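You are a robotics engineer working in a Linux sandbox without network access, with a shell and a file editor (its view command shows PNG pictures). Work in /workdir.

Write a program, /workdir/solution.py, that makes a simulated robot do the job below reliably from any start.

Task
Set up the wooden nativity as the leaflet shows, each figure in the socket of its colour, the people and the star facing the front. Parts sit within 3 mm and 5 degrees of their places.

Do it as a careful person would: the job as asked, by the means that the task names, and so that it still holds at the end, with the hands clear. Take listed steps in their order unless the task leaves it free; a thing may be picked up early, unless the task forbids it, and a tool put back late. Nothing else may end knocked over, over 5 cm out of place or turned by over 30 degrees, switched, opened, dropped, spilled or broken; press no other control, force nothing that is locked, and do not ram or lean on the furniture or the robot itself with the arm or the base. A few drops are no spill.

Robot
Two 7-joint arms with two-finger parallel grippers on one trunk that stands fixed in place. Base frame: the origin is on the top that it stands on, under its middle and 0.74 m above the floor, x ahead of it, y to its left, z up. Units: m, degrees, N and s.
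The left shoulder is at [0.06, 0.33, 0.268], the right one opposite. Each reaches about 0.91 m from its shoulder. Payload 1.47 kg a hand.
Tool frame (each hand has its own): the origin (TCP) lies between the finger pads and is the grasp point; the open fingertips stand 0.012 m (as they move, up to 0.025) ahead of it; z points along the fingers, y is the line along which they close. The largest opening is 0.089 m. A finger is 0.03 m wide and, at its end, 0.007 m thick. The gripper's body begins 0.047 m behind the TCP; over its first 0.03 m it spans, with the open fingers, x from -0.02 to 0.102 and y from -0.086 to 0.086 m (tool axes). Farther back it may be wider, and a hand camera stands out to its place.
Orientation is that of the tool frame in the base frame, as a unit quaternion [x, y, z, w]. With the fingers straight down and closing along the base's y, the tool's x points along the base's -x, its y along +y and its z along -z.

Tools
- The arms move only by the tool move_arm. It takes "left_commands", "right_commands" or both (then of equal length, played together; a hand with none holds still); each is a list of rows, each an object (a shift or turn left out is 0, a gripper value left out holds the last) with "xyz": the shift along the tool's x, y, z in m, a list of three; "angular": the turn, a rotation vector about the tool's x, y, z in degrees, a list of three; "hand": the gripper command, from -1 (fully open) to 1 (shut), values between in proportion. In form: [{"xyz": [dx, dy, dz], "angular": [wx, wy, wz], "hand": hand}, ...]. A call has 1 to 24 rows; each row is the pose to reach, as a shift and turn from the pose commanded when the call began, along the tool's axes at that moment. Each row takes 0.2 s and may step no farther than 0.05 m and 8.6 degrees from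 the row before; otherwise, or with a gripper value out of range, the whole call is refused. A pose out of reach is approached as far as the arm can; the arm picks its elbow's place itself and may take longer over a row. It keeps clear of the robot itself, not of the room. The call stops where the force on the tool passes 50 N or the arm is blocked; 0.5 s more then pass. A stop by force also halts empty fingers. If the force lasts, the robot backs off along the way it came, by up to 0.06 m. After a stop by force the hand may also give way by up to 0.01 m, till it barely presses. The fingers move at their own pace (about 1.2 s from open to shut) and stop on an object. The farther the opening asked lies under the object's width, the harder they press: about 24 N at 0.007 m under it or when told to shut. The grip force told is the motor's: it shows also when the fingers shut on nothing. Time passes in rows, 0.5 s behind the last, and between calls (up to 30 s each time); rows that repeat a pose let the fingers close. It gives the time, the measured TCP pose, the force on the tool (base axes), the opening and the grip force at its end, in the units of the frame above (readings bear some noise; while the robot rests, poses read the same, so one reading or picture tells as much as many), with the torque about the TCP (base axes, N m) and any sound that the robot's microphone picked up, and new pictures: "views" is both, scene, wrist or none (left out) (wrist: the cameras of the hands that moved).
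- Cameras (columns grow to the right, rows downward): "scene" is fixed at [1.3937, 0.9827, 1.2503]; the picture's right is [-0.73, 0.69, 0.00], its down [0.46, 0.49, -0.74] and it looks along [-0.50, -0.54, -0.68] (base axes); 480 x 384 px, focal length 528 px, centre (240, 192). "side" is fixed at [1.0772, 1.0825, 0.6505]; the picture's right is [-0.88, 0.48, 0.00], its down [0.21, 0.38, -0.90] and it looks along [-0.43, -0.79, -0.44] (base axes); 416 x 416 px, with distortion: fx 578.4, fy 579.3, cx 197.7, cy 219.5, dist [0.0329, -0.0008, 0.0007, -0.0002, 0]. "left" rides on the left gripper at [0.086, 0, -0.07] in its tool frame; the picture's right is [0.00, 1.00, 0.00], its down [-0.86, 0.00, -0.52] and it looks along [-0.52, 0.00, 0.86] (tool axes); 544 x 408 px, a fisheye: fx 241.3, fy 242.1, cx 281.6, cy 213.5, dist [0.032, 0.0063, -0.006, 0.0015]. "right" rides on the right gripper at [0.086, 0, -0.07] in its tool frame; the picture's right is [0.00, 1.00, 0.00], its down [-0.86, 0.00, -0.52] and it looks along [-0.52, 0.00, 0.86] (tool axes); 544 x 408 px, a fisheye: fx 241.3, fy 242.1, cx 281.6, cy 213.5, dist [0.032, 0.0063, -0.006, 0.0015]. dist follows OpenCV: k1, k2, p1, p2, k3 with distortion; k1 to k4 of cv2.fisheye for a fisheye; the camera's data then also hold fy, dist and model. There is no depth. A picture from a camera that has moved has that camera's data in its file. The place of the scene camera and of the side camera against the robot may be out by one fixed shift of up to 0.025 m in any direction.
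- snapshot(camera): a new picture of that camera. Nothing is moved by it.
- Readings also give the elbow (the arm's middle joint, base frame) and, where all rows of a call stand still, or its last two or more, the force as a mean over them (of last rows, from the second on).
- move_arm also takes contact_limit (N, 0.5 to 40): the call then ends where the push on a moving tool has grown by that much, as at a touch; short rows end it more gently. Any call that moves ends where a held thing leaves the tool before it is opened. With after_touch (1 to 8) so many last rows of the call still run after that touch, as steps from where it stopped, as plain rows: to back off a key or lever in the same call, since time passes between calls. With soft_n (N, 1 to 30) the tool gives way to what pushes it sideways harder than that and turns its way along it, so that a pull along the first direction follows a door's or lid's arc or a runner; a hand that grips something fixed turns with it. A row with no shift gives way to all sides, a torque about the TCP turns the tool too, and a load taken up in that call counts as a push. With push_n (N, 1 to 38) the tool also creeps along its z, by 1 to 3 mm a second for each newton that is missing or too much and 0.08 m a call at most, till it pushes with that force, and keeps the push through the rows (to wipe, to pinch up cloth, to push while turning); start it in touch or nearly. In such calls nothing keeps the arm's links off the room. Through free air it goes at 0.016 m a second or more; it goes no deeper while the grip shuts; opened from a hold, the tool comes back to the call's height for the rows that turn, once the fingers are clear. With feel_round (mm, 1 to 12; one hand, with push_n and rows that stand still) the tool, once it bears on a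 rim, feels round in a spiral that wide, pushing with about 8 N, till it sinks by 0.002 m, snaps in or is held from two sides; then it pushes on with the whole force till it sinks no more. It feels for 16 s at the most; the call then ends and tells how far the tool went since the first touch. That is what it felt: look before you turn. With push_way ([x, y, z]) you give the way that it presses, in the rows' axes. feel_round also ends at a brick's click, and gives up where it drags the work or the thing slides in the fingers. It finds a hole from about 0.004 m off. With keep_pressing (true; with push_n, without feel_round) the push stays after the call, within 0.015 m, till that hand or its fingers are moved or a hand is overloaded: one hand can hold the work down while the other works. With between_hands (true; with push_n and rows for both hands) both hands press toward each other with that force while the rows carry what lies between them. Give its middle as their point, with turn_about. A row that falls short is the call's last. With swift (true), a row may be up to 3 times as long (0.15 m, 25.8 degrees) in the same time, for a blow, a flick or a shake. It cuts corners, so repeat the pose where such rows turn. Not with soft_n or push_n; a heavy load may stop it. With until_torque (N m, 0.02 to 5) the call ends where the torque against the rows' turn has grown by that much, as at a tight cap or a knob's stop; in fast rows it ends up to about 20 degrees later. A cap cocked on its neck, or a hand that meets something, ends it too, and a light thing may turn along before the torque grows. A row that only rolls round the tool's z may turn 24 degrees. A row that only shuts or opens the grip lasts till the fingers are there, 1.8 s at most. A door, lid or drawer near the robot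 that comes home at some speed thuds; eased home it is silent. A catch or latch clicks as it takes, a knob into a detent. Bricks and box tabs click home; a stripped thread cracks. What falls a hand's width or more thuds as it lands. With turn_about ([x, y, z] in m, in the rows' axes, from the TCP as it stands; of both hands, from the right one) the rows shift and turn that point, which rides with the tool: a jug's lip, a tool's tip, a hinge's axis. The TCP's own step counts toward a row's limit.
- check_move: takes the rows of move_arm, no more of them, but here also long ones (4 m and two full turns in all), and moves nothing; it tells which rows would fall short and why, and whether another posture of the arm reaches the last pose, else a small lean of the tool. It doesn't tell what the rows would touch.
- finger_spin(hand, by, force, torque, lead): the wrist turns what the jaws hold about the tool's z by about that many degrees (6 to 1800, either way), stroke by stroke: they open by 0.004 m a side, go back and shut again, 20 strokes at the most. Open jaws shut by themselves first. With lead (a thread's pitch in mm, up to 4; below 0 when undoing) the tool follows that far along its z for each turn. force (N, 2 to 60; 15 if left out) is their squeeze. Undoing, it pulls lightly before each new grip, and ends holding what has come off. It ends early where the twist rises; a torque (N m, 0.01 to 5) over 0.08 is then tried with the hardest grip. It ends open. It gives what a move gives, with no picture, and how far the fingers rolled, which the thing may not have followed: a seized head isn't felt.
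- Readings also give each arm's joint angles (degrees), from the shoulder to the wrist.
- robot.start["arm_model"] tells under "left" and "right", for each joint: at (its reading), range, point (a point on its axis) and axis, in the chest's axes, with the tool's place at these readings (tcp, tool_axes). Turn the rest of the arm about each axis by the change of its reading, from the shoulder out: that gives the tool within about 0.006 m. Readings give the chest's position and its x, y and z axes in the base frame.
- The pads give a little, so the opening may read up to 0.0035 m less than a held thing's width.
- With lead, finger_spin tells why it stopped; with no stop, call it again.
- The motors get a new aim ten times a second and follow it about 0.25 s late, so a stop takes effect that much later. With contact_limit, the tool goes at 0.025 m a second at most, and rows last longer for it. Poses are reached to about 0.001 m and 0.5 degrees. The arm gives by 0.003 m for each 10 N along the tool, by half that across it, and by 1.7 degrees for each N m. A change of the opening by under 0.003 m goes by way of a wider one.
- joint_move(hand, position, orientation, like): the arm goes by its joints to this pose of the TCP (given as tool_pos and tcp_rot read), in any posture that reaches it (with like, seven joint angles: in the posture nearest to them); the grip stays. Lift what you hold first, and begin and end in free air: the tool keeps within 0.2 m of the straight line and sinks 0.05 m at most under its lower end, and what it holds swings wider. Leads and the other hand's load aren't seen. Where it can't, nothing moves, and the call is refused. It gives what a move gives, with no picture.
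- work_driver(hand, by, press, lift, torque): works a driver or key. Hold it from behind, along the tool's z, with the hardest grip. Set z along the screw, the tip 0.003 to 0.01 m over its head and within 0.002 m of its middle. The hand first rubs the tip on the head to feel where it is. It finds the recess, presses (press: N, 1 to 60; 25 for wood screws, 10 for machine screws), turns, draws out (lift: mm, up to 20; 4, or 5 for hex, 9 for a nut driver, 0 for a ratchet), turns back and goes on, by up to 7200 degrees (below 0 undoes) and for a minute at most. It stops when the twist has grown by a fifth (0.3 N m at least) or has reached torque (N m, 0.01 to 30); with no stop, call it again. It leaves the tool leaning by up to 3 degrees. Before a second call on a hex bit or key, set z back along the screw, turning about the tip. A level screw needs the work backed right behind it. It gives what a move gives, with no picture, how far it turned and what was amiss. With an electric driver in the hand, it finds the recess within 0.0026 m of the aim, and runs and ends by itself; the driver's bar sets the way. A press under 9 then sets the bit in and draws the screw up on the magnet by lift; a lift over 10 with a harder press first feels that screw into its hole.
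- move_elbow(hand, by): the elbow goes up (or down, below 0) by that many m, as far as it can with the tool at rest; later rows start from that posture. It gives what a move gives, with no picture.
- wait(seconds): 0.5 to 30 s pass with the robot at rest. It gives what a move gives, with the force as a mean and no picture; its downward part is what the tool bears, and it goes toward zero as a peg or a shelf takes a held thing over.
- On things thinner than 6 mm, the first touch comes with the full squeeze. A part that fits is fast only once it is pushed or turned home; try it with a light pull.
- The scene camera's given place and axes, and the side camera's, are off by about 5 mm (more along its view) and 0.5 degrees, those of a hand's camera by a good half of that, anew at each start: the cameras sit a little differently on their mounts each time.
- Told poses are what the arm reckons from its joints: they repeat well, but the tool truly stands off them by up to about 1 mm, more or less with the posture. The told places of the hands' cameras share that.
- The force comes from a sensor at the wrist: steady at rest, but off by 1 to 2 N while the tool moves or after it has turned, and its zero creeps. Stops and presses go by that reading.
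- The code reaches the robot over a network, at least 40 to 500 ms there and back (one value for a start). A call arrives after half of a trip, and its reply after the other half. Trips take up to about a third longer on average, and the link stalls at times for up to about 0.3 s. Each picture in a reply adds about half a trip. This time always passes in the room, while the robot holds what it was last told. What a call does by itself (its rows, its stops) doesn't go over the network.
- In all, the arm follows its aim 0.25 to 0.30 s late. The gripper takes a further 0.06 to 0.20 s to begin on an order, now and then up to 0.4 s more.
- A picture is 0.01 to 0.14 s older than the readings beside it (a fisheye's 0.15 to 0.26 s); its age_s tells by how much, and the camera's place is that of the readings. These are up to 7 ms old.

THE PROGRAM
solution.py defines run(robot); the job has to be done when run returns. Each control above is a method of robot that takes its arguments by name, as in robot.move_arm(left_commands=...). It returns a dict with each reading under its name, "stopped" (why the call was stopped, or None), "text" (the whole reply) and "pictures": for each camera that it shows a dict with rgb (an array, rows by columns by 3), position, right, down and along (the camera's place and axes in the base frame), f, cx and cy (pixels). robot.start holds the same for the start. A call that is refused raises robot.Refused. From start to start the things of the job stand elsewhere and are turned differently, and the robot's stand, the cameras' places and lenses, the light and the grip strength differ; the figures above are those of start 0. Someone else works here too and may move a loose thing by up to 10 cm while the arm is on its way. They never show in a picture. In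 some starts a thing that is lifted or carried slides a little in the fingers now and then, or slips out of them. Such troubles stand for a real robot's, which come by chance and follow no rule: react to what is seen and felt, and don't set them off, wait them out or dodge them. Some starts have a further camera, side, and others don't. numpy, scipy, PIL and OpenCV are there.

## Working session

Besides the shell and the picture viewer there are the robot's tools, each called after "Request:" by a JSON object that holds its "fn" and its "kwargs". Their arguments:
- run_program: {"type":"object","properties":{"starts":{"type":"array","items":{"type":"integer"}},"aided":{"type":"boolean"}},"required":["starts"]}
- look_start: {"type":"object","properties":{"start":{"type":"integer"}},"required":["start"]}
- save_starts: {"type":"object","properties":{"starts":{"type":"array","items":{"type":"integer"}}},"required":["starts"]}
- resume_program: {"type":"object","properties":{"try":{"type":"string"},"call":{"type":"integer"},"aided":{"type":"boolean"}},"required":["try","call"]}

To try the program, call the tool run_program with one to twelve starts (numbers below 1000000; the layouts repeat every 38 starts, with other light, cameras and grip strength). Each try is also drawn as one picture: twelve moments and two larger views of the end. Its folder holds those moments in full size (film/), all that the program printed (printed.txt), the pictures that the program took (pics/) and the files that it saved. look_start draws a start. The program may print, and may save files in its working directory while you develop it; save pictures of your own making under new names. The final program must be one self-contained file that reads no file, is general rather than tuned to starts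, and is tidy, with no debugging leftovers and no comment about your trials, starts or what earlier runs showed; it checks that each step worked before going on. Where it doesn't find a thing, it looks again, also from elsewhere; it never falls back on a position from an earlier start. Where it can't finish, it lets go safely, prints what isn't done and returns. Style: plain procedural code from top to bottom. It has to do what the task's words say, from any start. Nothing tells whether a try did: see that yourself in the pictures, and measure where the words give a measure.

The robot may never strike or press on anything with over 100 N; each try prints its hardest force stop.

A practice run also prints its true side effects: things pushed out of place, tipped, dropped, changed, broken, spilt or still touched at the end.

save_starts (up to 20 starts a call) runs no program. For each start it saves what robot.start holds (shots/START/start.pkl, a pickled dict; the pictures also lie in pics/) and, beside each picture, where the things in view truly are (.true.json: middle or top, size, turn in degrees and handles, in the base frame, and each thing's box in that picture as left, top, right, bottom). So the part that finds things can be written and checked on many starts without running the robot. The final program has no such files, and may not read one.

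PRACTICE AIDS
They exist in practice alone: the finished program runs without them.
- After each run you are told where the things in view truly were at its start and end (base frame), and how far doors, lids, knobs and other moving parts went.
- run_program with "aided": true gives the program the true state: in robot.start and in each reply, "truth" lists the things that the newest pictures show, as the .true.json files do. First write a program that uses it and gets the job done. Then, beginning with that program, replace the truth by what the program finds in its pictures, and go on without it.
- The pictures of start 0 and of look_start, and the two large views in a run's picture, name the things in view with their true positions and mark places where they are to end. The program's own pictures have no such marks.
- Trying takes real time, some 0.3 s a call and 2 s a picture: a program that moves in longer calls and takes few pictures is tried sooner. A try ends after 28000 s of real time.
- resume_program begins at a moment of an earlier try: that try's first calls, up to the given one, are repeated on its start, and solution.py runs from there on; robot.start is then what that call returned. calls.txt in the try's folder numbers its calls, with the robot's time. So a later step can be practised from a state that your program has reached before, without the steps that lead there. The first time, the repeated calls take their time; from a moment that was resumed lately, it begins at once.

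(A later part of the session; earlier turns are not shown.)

```bash
cd /workdir && cat src/80_work.py
```

```text
# ---------------------------------------------------------------- handling the parts

def mind_neighbours(job, part, view):
    """Check that the loose things round a part are still where they were."""
    for other in job.parts:
        if (other is not part and other.pose is not None and not on_plinth(job, other.pose)
                and gap(other.pose, part.pose)[0] < 170 + other.shape.radius):
            found = fit(other.shape, other.pose, [view], (2, 2, 0.01, 0, 0, 0.01), in_the_way(job, other))
            if found.count > 60 and found.support < 0.25:
                note(job, "  neighbour", other.name, found.support, found.count)  #D
                found = search(job, other, [view], around(other.pose, 150))
                other.pose = found.pose if found else other.pose


def pick_up(job, part, plan):
    arm, grip = plan.arm, plan.grip
    make_way(job, arm)
    travel(job, arm, tool_path(part, part.pose, grip))
    set_fingers(job, arm, way_in(part, part.pose, grip)[0][1])
    view = look(job, arm)
    if on_plinth(job, part.pose):
        see_plinth(job, view)
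    found = see_again(job, part, view)
    if not found.there or gap(found.pose, part.pose, part.shape.middle)[0] > 6:
        raise RuntimeError("it is no longer where it was")
    if found.plain > 25:
        part.pose = found.pose
    else:
        part.pose = shift(*found.pose[:3, 3] - part.pose[:3, 3]) @ part.pose
    mind_neighbours(job, part, view)
    tools, openings = zip(*way_in(part, part.pose, grip))
    if gap(arm.tool, tools[0])[1] > 12 or crowding(part, part.pose, grip, surroundings(job, part), -1) == np.inf:
        raise RuntimeError("the way to it is no longer free")

    glide(job, arm, tools[:1])
    if glide(job, arm, tools[1:4], 5, contact_limit=5) and gap(arm.tool, tools[3])[0] > 2.5:
        raise RuntimeError("the fingers met something")
    aside, _, deeper = (inverse(tools[3]) @ arm.tool)[:3, 3]
    set_fingers(job, arm, 0)
    note(job, "  shut", arm.opening, aside, deeper, arm.force)  #D
    glide(job, arm, tools[4:], 3.5)
    if part.kind == "roof": note(job, "  scoop", arm.opening, arm.force)  #D
    if not grip.width - 4 < arm.opening < grip.width + 4:
        set_fingers(job, arm, max(openings[0], arm.opening + 6))
        raise RuntimeError("the fingers did not get hold of it")
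    taken = grip.pose @ shift(aside, -OFF_CENTRE, deeper)
    arm.load, arm.grip = part, Record(**{**vars(grip), "pose": taken, "taken": taken})
    arm.grip.in_doubt = tilt(part.pose) > 2.5
    if tilt(part.pose) < 2 and not on_plinth(job, part.pose):
        job.vacated.append(part.pose[:3, 3])
    clear = lifted(part, part.pose, grip)
    if glide(job, arm, [between(arm.tool, clear, 0.3)], 7) or glide(job, arm, [clear], 15):
        raise RuntimeError("it did not come up")
    note(job, "  lifted", arm.opening, arm.force)  #D


def view_from_aside(job, arm, own_views):
    """The other hand's view of what this one holds, brought into line with the plinth."""
    part, side = arm.load, heading(job.arms[OTHER[arm.hand]].points[0] * (8, 1, 0))
    if own_views:
        side = heading(arm.tool[:3, 1] * (arm.tool[:3, 1] @ bearing(side)))
    view = look_at(job, moved(part.pose, part.shape.middle), side, 210, -30 if own_views else 0)
    see_plinth(job, view, trust_plinth=bool(own_views))
    return view


def fit_load(job, arm, views):
    """Two fits of a held part: as it was taken, and as it may have slid and swung between the pads."""
    part, others = arm.load, in_the_way(job, arm.load) + [(hand_shape(arm.grip.width), arm.tool)]
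    pads, taken = arm.tool @ shift(z=15), arm.tool @ inverse(arm.grip.taken)
    firm = fit(part.shape, taken, views, (0.3, 0.06, 0.1, 0.03, 0.2, 0.03), others, pads, (5, 3, 2))
    play = (3, 0.7, 4, 0.2, 3, 0.2) if part.kind == "roof" else (0.4 * len(views) ** 3, 0.06, 3, 0.03, 6, 0.03)
    if arm.grip.in_doubt and len(views) > 1:
        play = (3, 0.5, 3, 1, 6, 1)
    starts = [nudged(taken, pads, (0, 0, 0, 0, swing * 300 / part.shape.radius, 0)) for swing in range(-2, 3)]
    starts = [shift(z=-slide) @ start for slide in (-3, 2, 7, 12, 18) for start in starts]
    slid = max((fit(part.shape, start, views, play, others, pads, (8, 4, 2)) for start in starts + [taken]),
               key=lambda found: (found.support - 0.25) * found.count)
    note(job, "  held", firm.change, firm.support, round(firm.count), "| slid", (inverse(pads) @ slid.pose @ inverse(taken) @ pads)[:3, 3], turn_between(taken, slid.pose) @ pads[:3, :3], slid.support, len(views))  #D
    if firm.support < 0.35:
        firm.pose = taken
    return firm, slid


def see_load(job, arm, thorough=False):
    """Measure the plinth, and how the held part sits in the fingers; in doubt, also from aside."""
    part, grip, views = arm.load, arm.grip, []
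    if arm.opening < grip.width - 4:
        raise RuntimeError("it has slipped out")
    if part.kind != "roof":
        views.append(look(job, arm))
        see_plinth(job, views[0])
        firm, slid = fit_load(job, arm, views)
        part.pose = firm.pose
        thorough |= slid.support > firm.support + 0.1 and sum(gap(slid.pose, firm.pose)) > 2.5
    if thorough or grip.in_doubt or not views:
        firm, slid = fit_load(job, arm, views + [view_from_aside(job, arm, views)])
        part.pose = slid.pose if slid.support > max(firm.support + 0.03 * len(views), 0.36) else firm.pose
        grip.taken, grip.in_doubt = inverse(part.pose) @ arm.tool, False
    grip.pose = inverse(part.pose) @ arm.tool


def put_down(job, part, plan):
    arm = plan.arm

    def goal():
        return places(job, part)[plan.number] if plan.final else plan.goal

    def over(above):
        return shift(z=above) @ way_in(part, goal(), arm.grip)[-1][0]

    def height():
        return part.pose[2, 3] - goal()[2, 3]

    for _ in range(3):
        travel(job, arm, tool_path(part, goal(), arm.grip)[::-1])
        see_load(job, arm)
        if gap(arm.tool, lifted(part, goal(), arm.grip))[0] < 15:
            break
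    depth = part.depth if plan.final else 0
    if glide(job, arm, [lifted(part, goal(), arm.grip), over(depth + 8)], 5, contact_limit=5):
        raise RuntimeError("it met something")
    for attempt, aside in enumerate([(0, 0)] * 3 + list(ring(0, 0, 2, 6))):
        if attempt < 3:
            see_load(job, arm, thorough=attempt > 0)
        glide(job, arm, [shift(*aside) @ over(above) for above in (depth + 3, -0.3)], 1.5, contact_limit=4)
        note(job, "  insert", attempt, (inverse(goal()) @ part.pose)[:3, 3], turn_between(goal(), part.pose), arm.force)  #D
        if height() < 1.5 or not plan.final:
            break
        for wiggle in (False, True, False):
            if height() > 1.5:
                press_down(job, arm, wiggle)
                note(job, "  wiggled" if wiggle else "  pushed", (inverse(goal()) @ part.pose)[:3, 3], turn_between(goal(), part.pose), arm.force)  #D
        if height() < (2 if attempt < 2 else max(depth - 4, 2)):
            glide(job, arm, [shift(z=1.5) @ arm.tool])
            break
        glide(job, arm, [shift(z=max(depth + 8 - height(), 5)) @ arm.tool], 5)
    else:
        raise RuntimeError("it does not go in")
    let_go(job, arm, goal())


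def let_go(job, arm, pose):
    """Open the fingers round a part that has been set down in this pose, and draw them away."""
    part = arm.load
    steps = way_in(part, part.pose, arm.grip)[::-1]
    arm.load, part.pose = None, pose
    set_fingers(job, arm, steps[0][1])
    for opening, stage in itertools.groupby(steps[1:], key=lambda step: step[1]):
        glide(job, arm, [tool for tool, _ in stage], 11, opening)


def set_aside(job, arm):
    """Put a held part down in a free spot, or failing that on whatever is under it."""
    part, room = arm.load, surroundings(job, arm.load)
    stands = free_stands(job, part) + free_stands(job, part, lying=True)
    for pose in sorted(stands, key=lambda pose: sum(gap(pose, part.pose)) + 10 * tilt(pose)):
        if (arm.opening > arm.grip.width - 4 and crowding(part, pose, arm.grip, room) < np.inf
                and best_posture(arm, tool_path(part, pose, arm.grip), room) is not None):
            try:
                return put_down(job, part, Record(arm=arm, goal=pose, final=False))
            except (RuntimeError, job.robot.Refused):
                break
    if arm.opening > 1:
        glide(job, arm, [shift(z=-arm.tool[2, 3]) @ arm.tool], 3, contact_limit=3)
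        let_go(job, arm, part.pose)


def back_off(job):
    """After a mishap: get the hands clear, with nothing in them."""
    for arm in job.arms.values():
        if arm.tool[2, 3] < 120:
            glide(job, arm, [shift(z=130 - arm.tool[2, 3]) @ arm.tool], 11)
        if arm.load and arm.opening > 1:
            set_aside(job, arm)
        if arm.load:
            arm.load.pose[2, 3], arm.load = 8, None


def is_in_place(job, part):
    distance, angle = off_its_place(job, part)
    note(job, "  off", part.name, distance, angle)  #D
    return distance < 3 and angle < 3


def set_up(job, part, look_first=False):
    """Bring a part to its place and see that it is there; tell whether that worked."""
    troubled = True
    for attempt in range(10):
        try:
            note(job, "=====", part.name, attempt)  #D
            if troubled:
                back_off(job)
            if job.plinth_in_doubt:
                find_plinth_again(job)
            troubled = False
            if attempt or look_first or part.kind in MARKED or part.pose is None or tilt(part.pose) > 1:
                locate(job, part)
            if is_in_place(job, part):
                return True
            plan = plan_for(job, part)
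            note(job, "  plan", plan.arm.hand, "final" if plan.final else "VIA%.0f" % tilt(plan.goal), plan.grip.width, plan.grip.pose[:3, 3], plan.grip.pose[:3, 2], plan.grip.pose[:3, 0], job.info[0], job.info[1], np.array(job.info[2]))  #D
            pick_up(job, part, plan)
            if part.name in DROP and not part.mishaps: drop(job, part, plan)  #D
            put_down(job, part, plan)
        except (RuntimeError, job.robot.Refused) as trouble:
            note(job, "  TROUBLE", part.name, trouble)  #D
            print(f"{part.name}: {trouble}")
            part.mishaps, troubled = part.mishaps + 1, True
            if part.mishaps > MAX_TROUBLES: return False  #D
    return False


def drop(job, part, plan):  #D
    arm, random = plan.arm, np.random.default_rng(int(job.time * 10))  #D
    if random.random() < 0.5: travel(job, arm, tool_path(part, plan.goal, arm.grip)[::-1])  #D
    glide(job, arm, [about(arm.tool[:3, 3], bearing(random.uniform(0, 360)) * 20) @ arm.tool])  #D
    set_fingers(job, arm, 60); set_fingers(job, arm, 0)  #D


def out_of_place(job, parts):
    """Those of some parts that two last looks at the whole show not to be in their places."""
    plinth = job.things["plinth"]
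    views = []
    for side in (-25, 25):
        views.append(look_at(job, moved(plinth.pose, (0, 10, 70)), heading(-plinth.pose[:3, 1]) + side, 260, -30))
        see_plinth(job, views[-1], trust_plinth=len(views) > 1)
    fits = [fit(part.shape, part.pose, views, (0.3, 0.3, 0.3, 0, 0, 0.3), in_the_way(job, part)) for part in parts]
    note(job, "last look", *[f"{p.name[:8]} {f.support:.2f}/{f.count:.0f}" for p, f in zip(parts, fits)])  #D
    return [part for part, found in zip(parts, fits) if found.count > 60 and found.support < 0.35]


def run(robot):
    import pickle; first = pickle.load(open(f"/workdir/runs/{RESUME[0]}/first.pkl", "rb")) if RESUME else {k: v for k, v in robot.start.items() if k != "pictures"}  #D
    pickle.dump(first, open("first.pkl", "wb")); globals()["make_arm"] = functools.partial(lambda f, start, hand: f(first, hand), make_arm)  #D
    job = Record(robot=robot, arms={hand: make_arm(robot.start, hand) for hand in HANDS}, things={},
                 parts=[], vacated=[], plinth_in_doubt=False, shapes=all_shapes(), random=np.random.default_rng(0))
    take_readings(job, robot.start)
    for name, kind, place, depth, under in STEPS:
        part = add_thing(job, name, kind, 28 if kind == "roof" else 8)
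        part.place, part.depth, part.under, part.mishaps = place, depth, under, 0
        job.parts.append(part)
    if RESUME: restore(job, states_of(RESUME[0])[RESUME[1]]); take_readings(job, robot.start)  #D
    if RESUME: globals()["survey"] = lambda job: None  #D
    undone = list(job.parts)
    try:
        survey(job)
        pickle.dump(({n: t.pose for n, t in job.things.items()}, {h: a.mount for h, a in job.arms.items()}), open("survey.pkl", "wb"))  #D
        if SURVEY_ONLY: return  #D
        for again in (False, True):
            for part in list(undone):
                if ONLY and part.name not in ONLY: undone.remove(part); continue  #D
                if not any(other.name in part.under for other in undone) and set_up(job, part, again):
                    undone.remove(part)
            undone += out_of_place(job, [part for part in job.parts if part not in undone])
            undone.sort(key=job.parts.index)
            if ONLY or DROP: break  #D
    except (RuntimeError, robot.Refused) as trouble:
        print("Stopped:", trouble)
    try:
        back_off(job)
        for arm in job.arms.values():
            make_way(job, arm)
    except (RuntimeError, robot.Refused) as trouble:
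        print("The hands could not be taken aside:", trouble)
    print("Not done: " + ", ".join(part.name for part in undone) if undone else "The nativity is set up.")
```

```bash
cd /workdir && cat src/60_look.py src/70_plan.py
```

```text
# ---------------------------------------------------------------- looking

def look(job, arm):
    picture = job.robot.snapshot(camera=arm.hand)["pictures"][arm.hand]
    return make_view(picture, arm.mount, arm.opening, arm.gains)


def look_from(job, arm, poses, wide=True):
    """Views from those of some poses that the arm can get to; wide takes the fingers out of the way."""
    views = []
    for pose in poses:
        route = find_route(job, arm, [pose])
        if route:
            travel(job, arm, [pose], route)
            if wide and arm.opening < 80 and min(box_clearance(pose, hand_boxes(WIDEST), surroundings(job))) > 20:
                set_fingers(job, arm, WIDEST)
            views.append(look(job, arm))
    return views


def look_at(job, point, side, distance, best_lean=0, wide=True):
    """A view of a point, with a free hand, from as near to this side of it as can be done."""
    options = []
    for swing, (lean, dip), farther in itertools.product(
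            (0, -20, 20, -45, 45, -75, 75, -120, 120), ((0, 0), (-30, 0), (-20, 0), (-10, -4), (20, 6), (35, 6)), (0, 25, 60, 130)):
        tool = tool_pose(point, side + swing, lean)
        tool = tool @ shift(*-moved(CAMERA @ turn(x=-dip), (0, 0, distance + farther)))
        cost = abs(swing) / 15 + farther / 50 + abs(lean - best_lean) / 5
        options += [(cost + effort(arm, tool) + 1.5 * arm.parked, arm, tool)
                    for arm in job.arms.values() if not arm.load]
    room = surroundings(job)
    for cost, arm, tool in sorted(options, key=lambda option: option[0]):
        if (cost < np.inf and min(box_clearance(tool, hand_boxes(arm.opening), room)) > 14
                and best_posture(arm, [tool], room) is not None):
            make_way(job, arm)
            for view in look_from(job, arm, [tool], wide):
                return view
    raise RuntimeError("there is nowhere to look from")


def survey_views(job, arm):
    """Views of all of the table on one arm's side."""
    side = SIDE[arm.hand]
    return look_from(job, arm, [tool_pose((x, y * side, z), yaw * side) for x, y, z, yaw in (
        (570, 190, 200, -20), (600, 340, 180, 0), (540, 470, 200, 25), (430, 320, 200, 0), (380, 470, 200, 90))])


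def add_thing(job, name, kind, level):
    job.things[name] = Record(name=name, kind=kind, shape=job.shapes[kind], level=level, pose=None)
    return job.things[name]


def update(job, thing, pose):
    """Note where a thing is now.  What stands on the plinth goes along, and the roof is first found on the rack."""
    if thing.kind == "roof" and pose is not None and job.things["rack"].pose is None:
        job.things["rack"].pose = shift(*pose[:2, 3]) @ turn(z=heading(pose[:3, 0]))
    if thing.kind == "plinth" and thing.pose is not None:
        for part in job.parts:
            if part.pose is not None and on_plinth(job, part.pose) and not is_held(job, part):
                part.pose = pose @ inverse(thing.pose) @ part.pose
    thing.pose = pose


def is_held(job, thing):
    return any(arm.load is thing for arm in job.arms.values())


def on_plinth(job, pose):
    x, y, _ = moved(inverse(job.things["plinth"].pose), pose[:3, 3])
    return abs(x) < 160 and abs(y) < 95


def survey(job):
    """Find the plinth and the leaflet, set both cameras right on the plinth, and find the parts."""
    plinth, leaflet, _ = (add_thing(job, kind, kind, 0) for kind in ("plinth", "leaflet", "rack"))
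    high = {hand: [] for hand in HANDS}
    for inward in (0, 70, -60):
        for hand, arm in job.arms.items():
            high[hand] += look_from(job, arm, [tool_pose((540, (300 - inward) * SIDE[hand], 260), 0), tool_pose(
                (510, (240 - inward) * SIDE[hand], 240), 35 * SIDE[hand], -18)])
            if plinth.pose is None and high[hand]:
                plinth.pose = search_plinth(high[hand][-2:])
        leaflet.pose = search_leaflet(leaflet.shape, high["left"], high["right"])
        note(job, "leaflet", leaflet.pose is not None and (leaflet.pose[:3, 3], heading(leaflet.pose[:3, 0])), search_leaflet.info[0])  #D
        note(job, "search plinth", plinth.pose is not None and (plinth.pose[:3, 3], heading(plinth.pose[:3, 0])), search_plinth.info)  #D
        if plinth.pose is not None and leaflet.pose is not None:
            break
    else:
        raise RuntimeError("the plinth or the leaflet is not to be seen")

    views = []
    for hand in ("right", "left"):
        arm, side = job.arms[hand], SIDE[hand]
        make_way(job, arm)
        near = look_from(job, arm, [
            tool_pose(plinth.pose[:3, 3] + (x, y * side, z), yaw * side, lean) for x, y, z, yaw, lean in (
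                (-10, 40, 200, 90, 10), (30, 60, 130, 45, -20), (10, 0, 170, 0, 0), (0, -10, 150, -90, 0))])
        if calibrate(arm, plinth, high[hand][:2] + near, in_the_way(job, plinth)) < 2:
            raise RuntimeError("the plinth is not to be seen well")
        note(job, "mount", hand, arm.rest[2], np.array(arm.rest[1]), abs(arm.rest[0]).max(1))  #D
        views += [make_view(high[hand][0].picture, arm.mount, arm.opening, arm.gains)] + survey_views(job, arm)

    doubtful = []
    if SURVEY_ONLY: return  #D
    for part in sorted(job.parts, key=lambda part: FIND_ORDER.index(part.kind)):
        found = search(job, part, views)
        update(job, part, found and found.pose)
        if not found or found.support < 0.56:
            doubtful.append((part, around(part.pose, 90) if found and found.support > 0.48 else TABLE))
    for part, area in doubtful:
        found = search(job, part, views, area, fallen=True)
        update(job, part, found and found.pose)


def see_plinth(job, view, trust_plinth=False):
    """Make the plinth and this view of it agree, by correcting either the plinth's pose or the view's."""
    plinth = job.things["plinth"]
    level = shift(*plinth.pose[:2, 3]) @ turn(z=heading(plinth.pose[:3, 0]))
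    found = fit(plinth.shape, level, [view], (2, 2, 0.8, 0.25, 0.25, 1), in_the_way(job, plinth),
                reaches=(8, 4, 2))
    note(job, "  plinth", found.change, found.support, round(found.count))  #D
    if found.count < 45:
        return
    if found.support < 0.3:
        job.plinth_in_doubt = True
        raise RuntimeError("the plinth is no longer where it was")
    if trust_plinth:
        view.pose = plinth.pose @ inverse(found.pose) @ view.pose
    else:
        update(job, plinth, found.pose)


def find_plinth_again(job):
    """Look for the plinth round where it was, by the sockets that still show."""
    plinth = job.things["plinth"]
    for side in (0, -50, 50):
        view = look_at(job, plinth.pose[:3, 3], heading(-plinth.pose[:3, 1]) + side, 300)
        former = plinth.pose
        for pose in (former, search_plinth([view], least=0)):
            update(job, plinth, pose)
            found = fit(plinth.shape, pose, [view], (3, 3, 0, 0, 0, 2), in_the_way(job, plinth), reaches=(8, 4, 3))
            update(job, plinth, found.pose if found.support > 0.5 else former)
            if found.support > 0.5:
                job.plinth_in_doubt = False
                return
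    raise RuntimeError("the plinth is not to be seen")


def around(pose, distance):
    return pose[0, 3] - distance, pose[0, 3] + distance, pose[1, 3] - distance, pose[1, 3] + distance


def places(job, part):
    """The poses in which a part is where the leaflet shows it."""
    plinth = job.things["plinth"].pose
    under = [job.things[name].pose[:3, 3] - moved(plinth, job.things[name].place) for name in part.under]
    place = shift(*np.mean(under or [np.zeros(3)], axis=0)[:2]) @ plinth @ shift(*part.place)
    return [place @ turn(z=yaw) for yaw in range(0, 360, LOOKS_THE_SAME_AFTER.get(part.kind, 360))]


def off_its_place(job, part):
    """How far a part is from its place, and how far it is turned against it."""
    distance, angle = min((gap(part.pose, place) for place in places(job, part)), key=lambda off: off[1])
    return distance, tilt(part.pose) if part.kind == "post" else angle


def see_again(job, part, view):
    """Fit a part where it is believed to be; sure tells that it is there, and not raised or tilted."""
    found = refit(job, part, part.pose, [view], seated=off_its_place(job, part)[0] < 3)
    starts = [shift(z=height) @ part.pose for height in (6, 12)]
    starts += [shift(z=5) @ part.pose @ turn(*lean) for lean in ring(0, 0, min(12, 500 / part.shape.radius), 4)]
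    askew = [fit(part.shape, start, [view], (1, 1, 3, 4, 4, 2), in_the_way(job, part)) for start in starts]
    rival = max([other.support for other in askew if sum(gap(other.pose, part.pose)) > 5], default=0)
    found.there = found.support > 0.42 and found.count > 30
    found.sure = found.there and found.support > max(0.5, rival + 0.04)
    note(job, "  see", part.name, found.pose[:3, 3] - part.pose[:3, 3], turn_between(part.pose, found.pose), "sup", found.support, round(found.count), "plain", found.plain, "rival", rival)  #D
    if found.plain < 3 or part.kind == "post":
        found.pose[:3, :3] = part.pose[:3, :3]
    return found


def hunt(job, part):
    """Find a part, standing or fallen, from several sides: first round where it was, then anywhere."""
    for _ in range(3):
        views, found = [], None
        if part.pose is not None:
            middle, swing = moved(part.pose, part.shape.middle), job.random.uniform(-20, 20)
            for side in (-100, 0, 100):
                views.append(look_at(job, middle, side + swing, 150 + part.shape.radius, -20))
                if on_plinth(job, part.pose):
                    see_plinth(job, views[-1], trust_plinth=len(views) > 1)
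            found = search(job, part, views, around(part.pose, 130 + part.shape.radius), fallen=True)
            if found and gap(found.pose, part.pose, part.shape.middle)[0] < 60:
                return update(job, part, found.pose)
        for arm in job.arms.values():
            if not found:
                make_way(job, arm)
                views += survey_views(job, arm)
                found = search(job, part, views, fallen=True)
        if not found:
            break
        part.pose = found.pose
    raise RuntimeError("it is not to be seen")


def locate(job, part):
    """Look closely at a part, till it is sure where it is and, if any side shows it, which way it faces."""
    views, swings, hunted = [], iter((120, -120, 60, -60, 180, 30)), part.pose is None or is_fallen(part.pose)
    if hunted:
        hunt(job, part)
    while len(views) < 6 and not is_fallen(part.pose):
        middle = moved(part.pose, part.shape.middle)
        front = heading(-part.pose[:3, 1]) if part.kind in MARKED or on_plinth(job, part.pose) else 0
        if any(faces(view, middle, front) for view in views):
            front += next(swings)
        lean = -30 if part.kind in PEOPLE + ("manger", "baby", "star") else 0
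        views.append(look_at(job, middle, front, max(140, 2 * part.shape.radius), lean, wide=False))
        if on_plinth(job, part.pose):
            see_plinth(job, views[-1])
        found = see_again(job, part, views[-1])
        if found.sure or (found.there and hunted):
            part.pose = found.pose
            if found.plain > 3:
                break
        elif not hunted:
            hunt(job, part)
            views, hunted = [], True


def faces(view, point, side):
    return unit((view.pose[:3, 3] - point) * (1, 1, 0)) @ bearing(side) > 0.9


# ---------------------------------------------------------------- choosing grips

# Where each kind can be pinched: the point, how far the fingertips go past it, the width there,
# the sides that the hand's camera may be on, and how much less good that grip is.
ALL_ROUND, ACROSS_X, ACROSS_Y = range(0, 360, 15), (90, 270), (0, 180)
PINCHES = {
    **{name: [((0, 0, 28), 10, 24.2, ALL_ROUND, 0)] for name in PEOPLE},
    "ox": [((-1, 0, 32), 10, 14, ACROSS_Y, 0)],
    "donkey": [((1, 0, 32), 10, 14, ACROSS_Y, 0)],
    "llama": [((1, 0, 32), 10, 14, ACROSS_Y, 0), ((4, 0, 48), 10, 14, ACROSS_Y, 0.5)],
    "manger": [((0, 0, 23), 7, 24, ACROSS_X, 0), ((0, 0, 23), 7, 38, ACROSS_Y, 0.5)],
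    "baby": [((0, 0, 9.3), 3, 16, ACROSS_X, 0), ((0, 0, 9.3), 3, 32, ACROSS_Y, 3)],
    "fence": [((0, 0, 48), 12, 8, ACROSS_Y, 0)],
    "wall": [((0, 0, 84), 16, 8, ACROSS_Y, 0)],
    "post": [((0, 0, 76), 14, 16, ALL_ROUND, 0)],
    "gable": [((0, 0, 28), 12, 14, ACROSS_Y, 0)],
    "star": [((0, 0, 29), 7, 5, ACROSS_Y, 0)]}
# Further pinches, for a part that has fallen or is hemmed in.
SPARE_PINCHES = {
    **{name: [((0, 0, 16), 10, 24.2, ALL_ROUND, 1)] for name in PEOPLE},
    **{name: [((x, y, 35), 8, width, ACROSS_X, 1) for y in (-3, 3)] + [((0, 0, 6), 6, 42, ACROSS_X, 1),
                                                                      ((0, 0, 6), 6, 18, ACROSS_Y, 1)]
       for name, x, width in (("ox", 2.4, 45.8), ("donkey", -3.3, 45.7), ("llama", -2.2, 35.4))},
    "manger": [((x, 0, z), 8, 38, ACROSS_Y, 0) for x in (-6, 6) for z in (7, 22)]
              + [((0, y, z), 8, 24, ACROSS_X, 0) for y in (-11, 11) for z in (7, 22)],
    "baby": [((x, 0, z), 3, 31.2, ACROSS_Y, 1) for x in (-3, 3) for z in (5, 9.3)],
    "fence": [((0, y, 42), 5, 56, ACROSS_X, 1) for y in (-2, 2)] + [((0, 0, 9), 9, 8, ACROSS_Y, 1)],
    "wall": [((x, 0, z), 16, 8, ACROSS_Y, 2) for x in (-66, 66) for z in (49, 84)],
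    "post": [((0, 0, z), 7, 16, ALL_ROUND, 1) for z in (10, 48)] + [((0, 0, 108), 7, 6, ALL_ROUND, 3)],
    "gable": [((0, 0, 48), 6, 5.6, ALL_ROUND, 2)] + [((x, 0, 18), 10, 14, ACROSS_Y, 2) for x in (-30, 30)],
    "star": [((0, 0, 8), 6, 16.6, ALL_ROUND, 0), ((0, 0, 33.3), 4, 29.5, ACROSS_X, 2)]}
ABOVE = 65
DETOUR = 3
SCOOP = Record(depth=16, slope=36, lift=36, wide=28, narrow=13)


@functools.cache
def grips_of(kind, spare):
    """The ways to hold a kind of part: the tool's pose in the part's frame, the width, and a cost."""
    if kind == "roof":
        return roof_grips()
    grips = []
    for point, depth, width, sides, cost in PINCHES[kind] + SPARE_PINCHES[kind] * spare:
        spots = list(itertools.product((0, -8, 8), (depth, depth / 2))) + [(-11.5, 3), (11.5, 3)] * spare
        for side, lean, (aside, past) in itertools.product(sides, range(-180, 180, 15), spots):
            pose = tool_pose(point, side, lean) @ shift(aside, 0, past - fingertip(width))
            grips.append(Record(pose=pose, width=width, cost=cost + (aside / 8) ** 2 + 2 * (1 - past / depth)))
    return grips


def roof_grips():
    """The roof is wider than the hand opens, so it is pinched by its rim, with the hand lying flat."""
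    spots, grips = np.mgrid[-97.5:98, -46.5:47, :1].reshape(3, -1).T, []
    for angle, aside in itertools.product(range(0, 360, 15), range(-98, 99, 7)):
        ahead, across = bearing(angle), bearing(angle + 90)
        reaches = spots[abs(spots @ across - aside) < 15] @ ahead
        area = (reaches < reaches.min(initial=200) + SCOOP.depth).sum()
        if area > 220:
            rim = (reaches.min() - 0.5) * ahead + aside * across
            for way in (1, -1):
                pose = shift(*rim + 3 * UP + (SCOOP.depth - fingertip(6)) * ahead)
                pose[:3, :3] = np.c_[way * across, way * UP, ahead]
                grips.append(Record(pose=pose, width=6, cost=abs(aside) / 25 + (480 - area) / 120, rim=rim,
                                    length=(spots @ ahead).max() - reaches.min()))
    return grips


def way_in(part, pose, grip):
    """The poses of the tool, each with its opening, that lead into a grip on a part in this pose.

    The fingers shut at the fourth.  Those that follow, if any, bring the hand level.
    """
    tool = pose @ grip.pose
    if part.kind != "roof":
        way = unit(UP - tool[2, 1] * tool[:3, 1] - tool[2, 1] ** 2 * tool[:3, 2])
        return [(shift(*way * back) @ tool, grip.width + 9) for back in (ABOVE, 40, 20, 0)]
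    if pose[2, 3] > 60:
        return [(tool @ shift(z=-back), SCOOP.narrow) for back in (40, 27, 14, 0)]
    # Near the table the hand has to slope: one finger goes under the rim and tips the roof up.
    ahead = unit(grip.pose[:3, 2] * (1, 1, 0))
    axis, steps = np.cross(UP, ahead), []
    for share, under in ((0, 2), (0.33, 0), (0.67, 0), (1, 0)):
        opening = SCOOP.wide + share ** 2 * (SCOOP.narrow - SCOOP.wide)
        tipped = about(grip.rim + grip.length * ahead, axis * share * np.degrees(SCOOP.lift / (grip.length + 15)))
        sloped = about(grip.rim, axis * (1 - share) * SCOOP.slope)
        steps.append((pose @ tipped @ sloped @ shift(z=(opening - 6) / 2 - under) @ grip.pose, opening))
    return [(shift(z=up) @ steps[0][0] @ shift(z=-back), SCOOP.wide) for up, back in ((30, 35), (0, 35), (0, 15))] + steps


def lifted(part, pose, grip):
    """The tool's pose with the part held clear above this pose."""
    return shift(z=40 if part.kind == "roof" else ABOVE) @ way_in(part, pose, grip)[-1][0]


def effort(arm, tools):
    """How awkward poses of the tool are for an arm; infinite where they are out of its reach."""
    lean = np.degrees(np.arccos(np.clip(-tools[..., 2, 2], -1, 1)))
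    spans = tools[..., :3, 3] - arm.points[1]
    backwards = -(unit(spans * (1, 1, 0)) * tools[..., :3, 0]).sum(-1)
    reach = stretch(arm, tools)
    cost = lean / 20 + (lean / 70) ** 4 + abs(spans[..., 1]) / 400 + np.maximum(backwards + 0.3, 0) + np.maximum(reach - 590, 0) / 15
    return np.where((reach < 640) & (tools[..., 1, 3] * SIDE[arm.hand] > -270), cost, np.inf)


def crowding(part, pose, grip, room, margin=1.5):
    """How tight it is for the hand on its way into a grip; infinite where it would touch."""
    own = Record(cloud=moved(pose, part.shape.cloud), slabs=[])
    floor, least = own.cloud[:, 2].min() * (own.cloud[:, 2].min() < 10), 8
    for tool, opening in way_in(part, pose, grip)[::-1]:
        boxes = hand_boxes(opening)
        apart, above = box_clearance(tool, boxes, room)
        beside, height = box_clearance(tool, boxes, own)
        if min(apart, above + 0.5, height - floor + 0.5) < margin or (beside < 2 and part.kind != "roof"):
            return np.inf
        least = min(least, apart)
    return (8 - least) / 2


def tool_path(part, pose, grip):
    return [tool for tool, _ in way_in(part, pose, grip)] + [lifted(part, pose, grip)]


def guessed_costs(job, pose, grips, room, steepest):
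    """For each arm and grip: the least that it can cost on a part in this pose."""
    tools = pose @ np.array([grip.pose for grip in grips])
    widths = np.array([grip.width for grip in grips])
    tips = tools[:, :3, 3] + tools[:, :3, 2] * fingertip(widths + 9)[:, None]
    lowest = tips[:, 2] - 15 * abs(tools[:, 2, 0]) - (widths / 2 + 11) * abs(tools[:, 2, 1]) * (widths > 9)
    fit_for_use = (tools[:, 2, 2] < steepest) & (lowest > ground(room, tips, rim=-20))
    costs = np.where(fit_for_use, [grip.cost / 2 + 1 for grip in grips], np.inf)
    return np.concatenate([costs + effort(arm, shift(z=ABOVE) @ tools) for arm in job.arms.values()])


def first_move(job, part, goals, stands, spare):
    """The first move of the easiest way to one of some goals, directly or by way of one stand.

    costs holds, for each pose, what each arm's grips cost there.  These begin as guesses, and only
    those on the way that looks easiest are worked out, till that way has no guess left in it.
    """
    room, poses, grips = surroundings(job, part), [part.pose] + goals + stands, grips_of(part.kind, spare)
    costs = np.array([guessed_costs(job, pose, grips, room, 0.1 if spare or part.kind == "roof" else -0.45)
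                      + gap(part.pose, pose)[1] / 180 + gap(goals[0], pose)[0] / (100 if spare else 400)
                      for pose in poses], np.float32)
    costs += job.random.random(costs.shape[1]) * max(part.mishaps - 1, 0)
    ends = 1 + len(goals)
    useful = np.isfinite(costs[:ends]).any(0)
    choices = list(itertools.compress(itertools.product(job.arms.values(), grips), useful))
    costs, known = costs[:, useful], set()
    while choices and len(known) < 12000:
        last = costs[1:ends].min(0)
        choice, total = (costs[0] + last).argmin(), (costs[0] + last).min()
        way = [(0, choice), (1 + costs[1:ends, choice].argmin(), choice)]
        if stands and total > costs[0].min() + last.min() + DETOUR:
            there, onward = costs[0] + costs[ends:], costs[ends:] + last
            totals = there.min(1) + onward.min(1) + DETOUR
            if totals.min() < total:
                stand, total = totals.argmin(), totals.min()
                choice, second = there[stand].argmin(), onward[stand].argmin()
                way = [(0, choice), (1 + costs[1:ends, second].argmin(), second),
                       (ends + stand, second), (ends + stand, choice)]
        if total == np.inf:
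            break
        if known.issuperset(way):
            (arm, grip), end = choices[choice], way[-1][0]
            job.info = len(known), total, [crowding(part, poses[p], choices[c][1], room) for p, c in way]  #D
            return Record(arm=arm, grip=grip, goal=poses[end], number=end - 1)
        pose, choice = next(step for step in way if step not in known)
        known.add((pose, choice))
        arm, grip = choices[choice]
        costs[pose, choice] += crowding(part, poses[pose], grip, room) - 1
        if costs[pose, choice] < np.inf:
            posture = best_posture(arm, tool_path(part, poses[pose], grip), room)
            costs[pose, choice] += np.inf if posture is None else abs(posture[2]) // 25 / 2
    return None


def free_stands(job, part, lying=False):
    """Free poses in which a part can be left for a while; the roof has to jut out over an edge."""
    room, plinth = surroundings(job, part), job.things["plinth"].pose
    spots, step = list(moved(plinth, FREE_SPOTS)) + job.vacated, 45
    if part.kind == "roof":
        spots, step = np.r_[moved(plinth, PLINTH_EDGE_SPOTS), moved(job.things["rack"].pose, RACK_SPOTS)], 15
    rests = [np.eye(4)]
    if lying:
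        rolls = (90, 270) if part.kind in ("manger", "baby") else (0, 180)
        rests = [turn(x=90) @ turn(z=roll) @ shift(*-part.shape.middle) for roll in rolls]
        rests = [shift(z=-moved(rest, part.shape.solid)[..., 2].min()) @ rest for rest in rests]
    poses = [shift(*spot) @ turn(z=yaw) @ rest for spot in spots for yaw in range(0, 360, step) for rest in rests]
    gaps = [box_clearance(pose, load_box(part.shape), room) for pose in poses]
    return [pose for pose, (apart, above) in zip(poses, gaps) if apart > 8 and above > -2]


def plan_for(job, part):
    """How to take a part to its place, or else to where it can be gripped anew."""
    goals, stands = places(job, part), free_stands(job, part)
    plan = (not is_fallen(part.pose) and first_move(job, part, goals, stands, spare=False)
            or first_move(job, part, goals + stands, [], spare=True)
            or first_move(job, part, goals + stands, free_stands(job, part, lying=True)[:60], spare=True))
    if not plan:
        raise RuntimeError("there is no grip for it")
    plan.final = plan.number < len(goals)
    return plan
```

```bash
cd /workdir && cat src/50_arm.py
```

```text
# ---------------------------------------------------------------- the arms

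def make_arm(start, hand):
    """An arm's chain of joints, from the model that the robot gives at the start."""
    model, chest = start["arm_model"][hand], shift(*np.array(start["chest position"]) * 1000)
    chest[:3, :3] = np.transpose(start["chest axes"])
    points = moved(chest, np.array(model["point"]) * 1000)
    axes = unit(np.array(model["axis"]) @ chest[:3, :3].T)
    twists = np.zeros((7, 4, 4))
    twists[:, :3, :3] = np.cross(np.eye(3), axes[:, None])
    twists[:, :3, 3] = np.cross(points, axes)
    return Record(hand=hand, points=points, axes=axes, twists=twists, zero=np.array(model["at"]),
                  zero_tool=told_tool(start, hand), limits=np.transpose(model["range"]),
                  mount=np.eye(4), gains=np.ones(3), load=None, grip=None, parked=False)


def told_tool(reply, hand):
    pose = shift(*np.array(reply[hand + "_tool_pos"]) * 1000)
    pose[:3, :3] = Rotation.from_quat(reply[hand + "_tcp_rot"]).as_matrix()
    return pose


def take_readings(job, reply):
    """Note a reply's readings, and tell why the call stopped, if it did."""
    for hand, arm in job.arms.items():
        arm.tool, arm.joints = told_tool(reply, hand), np.array(reply[hand + "_joint angles"])
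        arm.opening = reply[hand + "_grip_width"] * 1000
        arm.force = np.array(reply[hand + "_wrist_force"])  #D
        if arm.load:
            arm.load.pose = arm.tool @ inverse(arm.grip.pose)
    job.time = reply["time"]  #D
    return reply["stopped"]


def arm_frames(arm, postures):
    """For each posture: the tool's pose, a point on each joint's axis, and these axes."""
    angles = np.radians(np.atleast_2d(postures) - arm.zero)[..., None, None]
    steps = np.eye(4) + np.sin(angles) * arm.twists + (1 - np.cos(angles)) * (arm.twists @ arm.twists)
    frames = np.stack(list(itertools.accumulate(steps.swapaxes(0, 1), np.matmul)), 1)
    points = (frames[..., :3, :3] @ arm.points[..., None])[..., 0] + frames[..., :3, 3]
    return frames[:, -1] @ arm.zero_tool, points, (frames[..., :3, :3] @ arm.axes[..., None])[..., 0]


def solve_postures(arm, goal, seeds, swivel=1.0):
    """The postures that reach a pose from these seeds, well inside the joints' ranges.

    With a small swivel the third joint, which swings the elbow sideways, stays near its seed.
    """
    postures, ease = np.array(np.atleast_2d(seeds), float), np.array([1, 1, swivel, 1, 1, 1, 1])
    for _ in range(30):
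        tools, points, axes = arm_frames(arm, postures)
        turns = Rotation.from_matrix(goal[:3, :3] @ tools[:, :3, :3].swapaxes(1, 2)).as_rotvec()
        misses = np.c_[goal[:3, 3] - tools[:, :3, 3], 300 * turns]
        if abs(misses).max() < 0.5:
            break
        slopes = np.dstack([np.cross(axes, tools[:, None, :3, 3] - points), 300 * axes]) * ease[:, None]
        pulls = np.linalg.solve(slopes.swapaxes(1, 2) @ slopes + 100 * np.eye(6), misses[..., None])
        steps = np.degrees(slopes @ pulls)[..., 0] * ease
        postures += steps / np.maximum(abs(steps).max(1, keepdims=True) / 30, 1)
    postures = (postures + 180) % 360 - 180
    good = (abs(misses).max(1) < 1) & (joint_margin(arm, postures) > 4)
    return postures[good]


def joint_margin(arm, postures):
    """How far the joints are from their stops, and the elbow from being stretched."""
    stops = np.minimum(postures - arm.limits[0], arm.limits[1] - postures).min(-1)
    return np.minimum(stops, postures[..., 3] - STRETCHED)


def stretch(arm, tools):
    """How far from the shoulder the wrist has to be, at the least, for these poses of the tool."""
    spans = arm.points[1] - tools[..., :3, 3] + 265 * tools[..., :3, 2]
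    along = (spans * tools[..., :3, 2]).sum(-1)
    return np.hypot(along, np.sqrt((spans ** 2).sum(-1) - along ** 2) - 76)


def best_posture(arm, goals, room):
    """An easy posture for the first of some poses from which the arm goes through them all, or None."""
    swing = heading(goals[0][:3, 3] - arm.points[0]) * np.sign(arm.axes[0, 2])
    seeds = [(swing, 20, swivel, 95, wrist, 65, 0) for swivel in (0, -30, 30, -60, 60)
             for wrist in ((0,) if goals[0][2, 2] < -0.8 else (0, -90, 90))]
    postures = solve_postures(arm, goals[0], seeds, swivel=0.05)
    strain = abs(postures[:, 2]) + 0.2 * abs(postures[:, 4]) - 3 * np.minimum(joint_margin(arm, postures), 20)
    for posture in postures[np.argsort(strain)]:
        path = [posture]
        for goal in goals[1:]:
            path += list(solve_postures(arm, goal, path[-1]))
        if len(path) == len(goals) and abs(path - posture).max() < 70 and arm_clearance(arm, path, room) > 15:
            return posture
    return None


# ---------------------------------------------------------------- keeping clear

def arm_balls(arm, postures):
    """Middles and radii of balls that hold the arm's links, which bulge out to one side of each hinge."""
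    tools, points, axes = arm_frames(arm, postures)
    shoulder, elbow, wrist, tcp = points[:, 1], points[:, 3], points[:, 4], tools[:, :3, 3]
    upper = shoulder + 293 * axes[:, 2] * np.sign(arm.axes[2] @ (arm.points[3] - arm.points[1]))
    lower = wrist + 270 * axes[:, 4] * np.sign(arm.axes[4] @ (arm.points[3] - arm.points[4]))
    links = [(shoulder, upper, axes[:, 1], [(0.2, -72, 58), (0.4, -58, 58), (0.55, 0, 62), (0.7, 0, 60), (0.85, 0, 60)]),
             (elbow, lower, axes[:, 3], [(-0.1, 0, 70), (0, 68, 58), (0.5, 58, 54), (0.9, 25, 54)]),
             (wrist, lower, axes[:, 5], [(0.85, 0, 52), (0.65, 0, 48), (0.5, 15, 50), (0.33, 45, 48),
                                         (0.17, 55, 46), (0, 50, 50), (0, -5, 58)]),
             (tcp, tcp - 265 * tools[:, :3, 2], 0, [(0.6, 0, 46), (0.75, 0, 46), (0.9, 0, 48), (1.02, 0, 52)])]
    balls = [(start + share * (end - start) + aside * SIDE[arm.hand] * hinge, radius)
             for start, end, hinge, row in links for share, aside, radius in row]
    return np.stack([middle for middle, _ in balls], 1), np.array([radius for _, radius in balls])


def surroundings(job, without=None):
    """What the robot has to keep clear of: points on the things, and the slabs that they stand on."""
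    things = [thing for thing in job.things.values() if thing.pose is not None and thing is not without]
    cloud = np.concatenate([moved(thing.pose, thing.shape.cloud) for thing in things
                            if thing.name not in ("plinth", "rack")] + [np.zeros((1, 3))])
    slabs = [(inverse(thing.pose), thing.pose[2, 3], slab)
             for thing in things for slab in SLABS.get(thing.name, ())]
    return Record(cloud=cloud, tree=cKDTree(cloud), slabs=slabs)


def ground(room, points, rim=4):
    """The height of the table, or of the slab that lies on it, under each point."""
    heights = np.zeros(np.shape(points)[:-1])
    for back, level, (x0, x1, y0, y1, top) in room.slabs:
        x, y, _ = np.moveaxis(moved(back, points), -1, 0)
        over = (x > x0 - rim) & (x < x1 + rim) & (y > y0 - rim) & (y < y1 + rim)
        heights = np.maximum(heights, (top + level) * over)
    return heights


def arm_clearance(arm, postures, room):
    middles, radii = arm_balls(arm, postures)
    return (np.minimum(room.tree.query(middles)[0], middles[..., 2] - ground(room, middles)) - radii).min()


def box_clearance(pose, boxes, room):
    """How far boxes, given in the axes of a pose, are from the things and from the ground."""
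    middles, halves = boxes
    points = moved(inverse(pose), room.cloud)
    near = ((points > (middles - halves).min(0) - 30) & (points < (middles + halves).max(0) + 30)).all(1)
    excess = abs(points[near, None] - middles) - halves
    apart = np.linalg.norm(np.maximum(excess, 0), axis=2) + np.minimum(excess.max(2), 0)
    corners = moved(pose, middles[:, None] + halves[:, None] * CORNERS)
    return apart.min(initial=30), (corners[..., 2] - ground(room, corners)).min()


def load_box(shape):
    return shape.middle[None], (shape.high - shape.middle)[None]


def swing_clearances(job, arm, first, last, room):
    """The clearance of the arm, its hand and its load, all along a move by the joints."""
    postures = np.linspace(first, last, 2 + int(abs(last - first) @ (1, 1, 0.7, 0.7, 0.5, 0.5, 0.2) / 3))
    others, radii = arm_balls(job.arms[OTHER[arm.hand]], job.arms[OTHER[arm.hand]].joints)
    others, radii = np.r_[others[0], [moved(job.arms[OTHER[arm.hand]].tool, (20, 0, -60))]], np.r_[radii, 100]
    clearances = []
    for posture, tool in zip(postures, arm_frames(arm, postures)[0]):
        gaps = [*box_clearance(tool, hand_boxes(arm.opening), room), arm_clearance(arm, posture, room) + 6,
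                (np.linalg.norm(others - moved(tool, (20, 0, -60)), axis=1) - radii).min() - 100]
        if arm.load:
            gaps += box_clearance(tool @ inverse(arm.grip.pose), load_box(arm.load.shape), room)
        clearances.append(min(gaps))
    return np.array(clearances)


# ---------------------------------------------------------------- moving

def row_to(arm, goal, opening=None):
    step = inverse(arm.tool) @ goal
    row = {"xyz": (step[:3, 3] / 1000).tolist(), "angular": turn_between(np.eye(4), step).tolist()}
    if opening is not None:
        row["hand"] = float(np.clip(1 - 2 * opening / WIDEST, -1, 1))
    return row


def between(first, second, share):
    pose = turn(*share * turn_between(first, second)) @ first
    pose[:3, 3] = first[:3, 3] + share * (second[:3, 3] - first[:3, 3])
    return pose


def glide(job, arm, goals, pace=30.0, opening=None, rest=0, **limits):
    """Move in straight lines through some poses, pace mm a row; tell why it stopped, if it did."""
    path = [arm.tool]
    for goal in goals:
        first, (distance, angle) = path[-1], gap(path[-1], goal)
        count = int(max(distance / pace, angle / min(pace, 7))) + 1
        path += [between(first, goal, (i + 1) / count) for i in range(count)]
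    path = path[1:] + path[-1:] * rest
    for first in range(0, len(path), 24):
        rows = [row_to(arm, pose, opening) for pose in path[first:first + 24]]
        stopped = take_readings(job, job.robot.move_arm(**{arm.hand + "_commands": rows}, **limits))
        if stopped or gap(arm.tool, path[first:first + 24][-1])[0] > 8:
            note(job, "  glide stopped", str(stopped)[:90], arm.force)  #D
            return stopped or "fell short"
    return None


def set_fingers(job, arm, opening):
    rows = [row_to(arm, arm.tool, opening)]
    take_readings(job, job.robot.move_arm(**{arm.hand + "_commands": rows}))


def press_down(job, arm, wiggle):
    """Push lightly down on what the hand holds, either giving way sideways or going round in small rings."""
    rows, how = [row_to(arm, arm.tool)] * 9, {"push_n": 8, "soft_n": 2}
    if wiggle:
        rings = np.r_[ring(0, 0, 1.1, 8), ring(0, 0, 1.9, 12), np.zeros((3, 2))]
        rows, how = [row_to(arm, shift(*aside) @ arm.tool) for aside in rings], {"push_n": 4}
    take_readings(job, job.robot.move_arm(**{arm.hand + "_commands": rows}, **how,
                                          push_way=(-arm.tool[2, :3]).tolist()))


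def raised_posture(arm, posture, height):
    """A posture with the tool as in this one but higher up, and drawn in where the reach needs it."""
    tool = arm_frames(arm, posture)[0][0]
    inward = unit((arm.points[0] - tool[:3, 3]) * (1, 1, 0))
    for drawn in (0, 40, 80, 130):
        goal = shift(*drawn * inward[:2], max(height - tool[2, 3], 0)) @ tool
        for found in solve_postures(arm, goal, posture, swivel=0.05):
            return found
    return posture


def short_swings(arm, first, last):
    """Stops on the way between two postures, so close together that joint_move goes straight to each."""
    track = arm_frames(arm, np.linspace(first, last, 11))[0][:, :3, 3]
    bulge = np.linalg.norm(track - np.linspace(track[0], track[-1], 11), axis=1).max()
    if bulge < 110 and track[:, 2].min() > track[[0, -1], 2].min() - 20:
        return [last]
    return short_swings(arm, first, (first + last) / 2) + short_swings(arm, (first + last) / 2, last)


def find_route(job, arm, goals):
    """Postures that lead, over whatever stands in the way, to the first of some poses; or None."""
    room = surroundings(job, arm.load)
    posture = best_posture(arm, goals, room)
    if posture is None:
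        return None
    routes = [[]]
    for height in (150, 210, 280, 350):
        start, end = (raised_posture(arm, ends, height) for ends in (arm.joints, posture))
        routes += [[start], [end], [start, end]]
    routes += [[start, np.r_[UPRIGHT[:6], posture[6]], end]]
    best, best_spare = None, -10
    for route in routes:
        stops = [arm.joints] + route + [posture]
        gaps = np.concatenate([swing_clearances(job, arm, a, b, room) for a, b in zip(stops, stops[1:])])
        ramp = 3.0 * np.arange(len(gaps)) - 4
        spare = (gaps - np.minimum(22, np.minimum(gaps[0] + ramp, max(gaps[-1], 8) + ramp[::-1]))).min()
        if spare > best_spare and gaps.min() > min(gaps[0] - 2, 2):
            best, best_spare = sum((short_swings(arm, a, b) for a, b in zip(stops, stops[1:])), []), spare
        if best_spare >= 0:
            break
    job.spare = best_spare  #D
    return best


def travel(job, arm, goals, route=None):
    """Go through free air to the first of some poses, in a posture that suits them all."""
    route = route or find_route(job, arm, goals)
    if route is None:
        raise RuntimeError("no way is free")
    arm.parked = False
    for stop in route:
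        tool = goals[0] if stop is route[-1] else arm_frames(arm, stop)[0][0]
        if stop is route[-1] or min(abs(stop - arm.joints).max(), abs(stop - route[-1]).max()) > 1:
            reply = job.robot.joint_move(
                hand=arm.hand, position=(tool[:3, 3] / 1000).tolist(), like=stop.tolist(),
                orientation=Rotation.from_matrix(tool[:3, :3]).as_quat().tolist())
            note(job, "  travel", arm.hand, tool[:3, 3].round(), stop.round(), round(abs(reply[arm.hand + "_joint angles"] - stop).max()), round(reply["time"] - job.time, 1), round(job.spare))  #D
            if take_readings(job, reply):
                raise RuntimeError("the arm was stopped: " + reply["stopped"])


def make_way(job, arm):
    """Take the other arm aside, unless it holds something."""
    other = job.arms[OTHER[arm.hand]]
    if not other.parked and not other.load:
        travel(job, other, [tool_pose((370, 470 * SIDE[other.hand], 290), 25 * SIDE[other.hand])])
        other.parked = True
```

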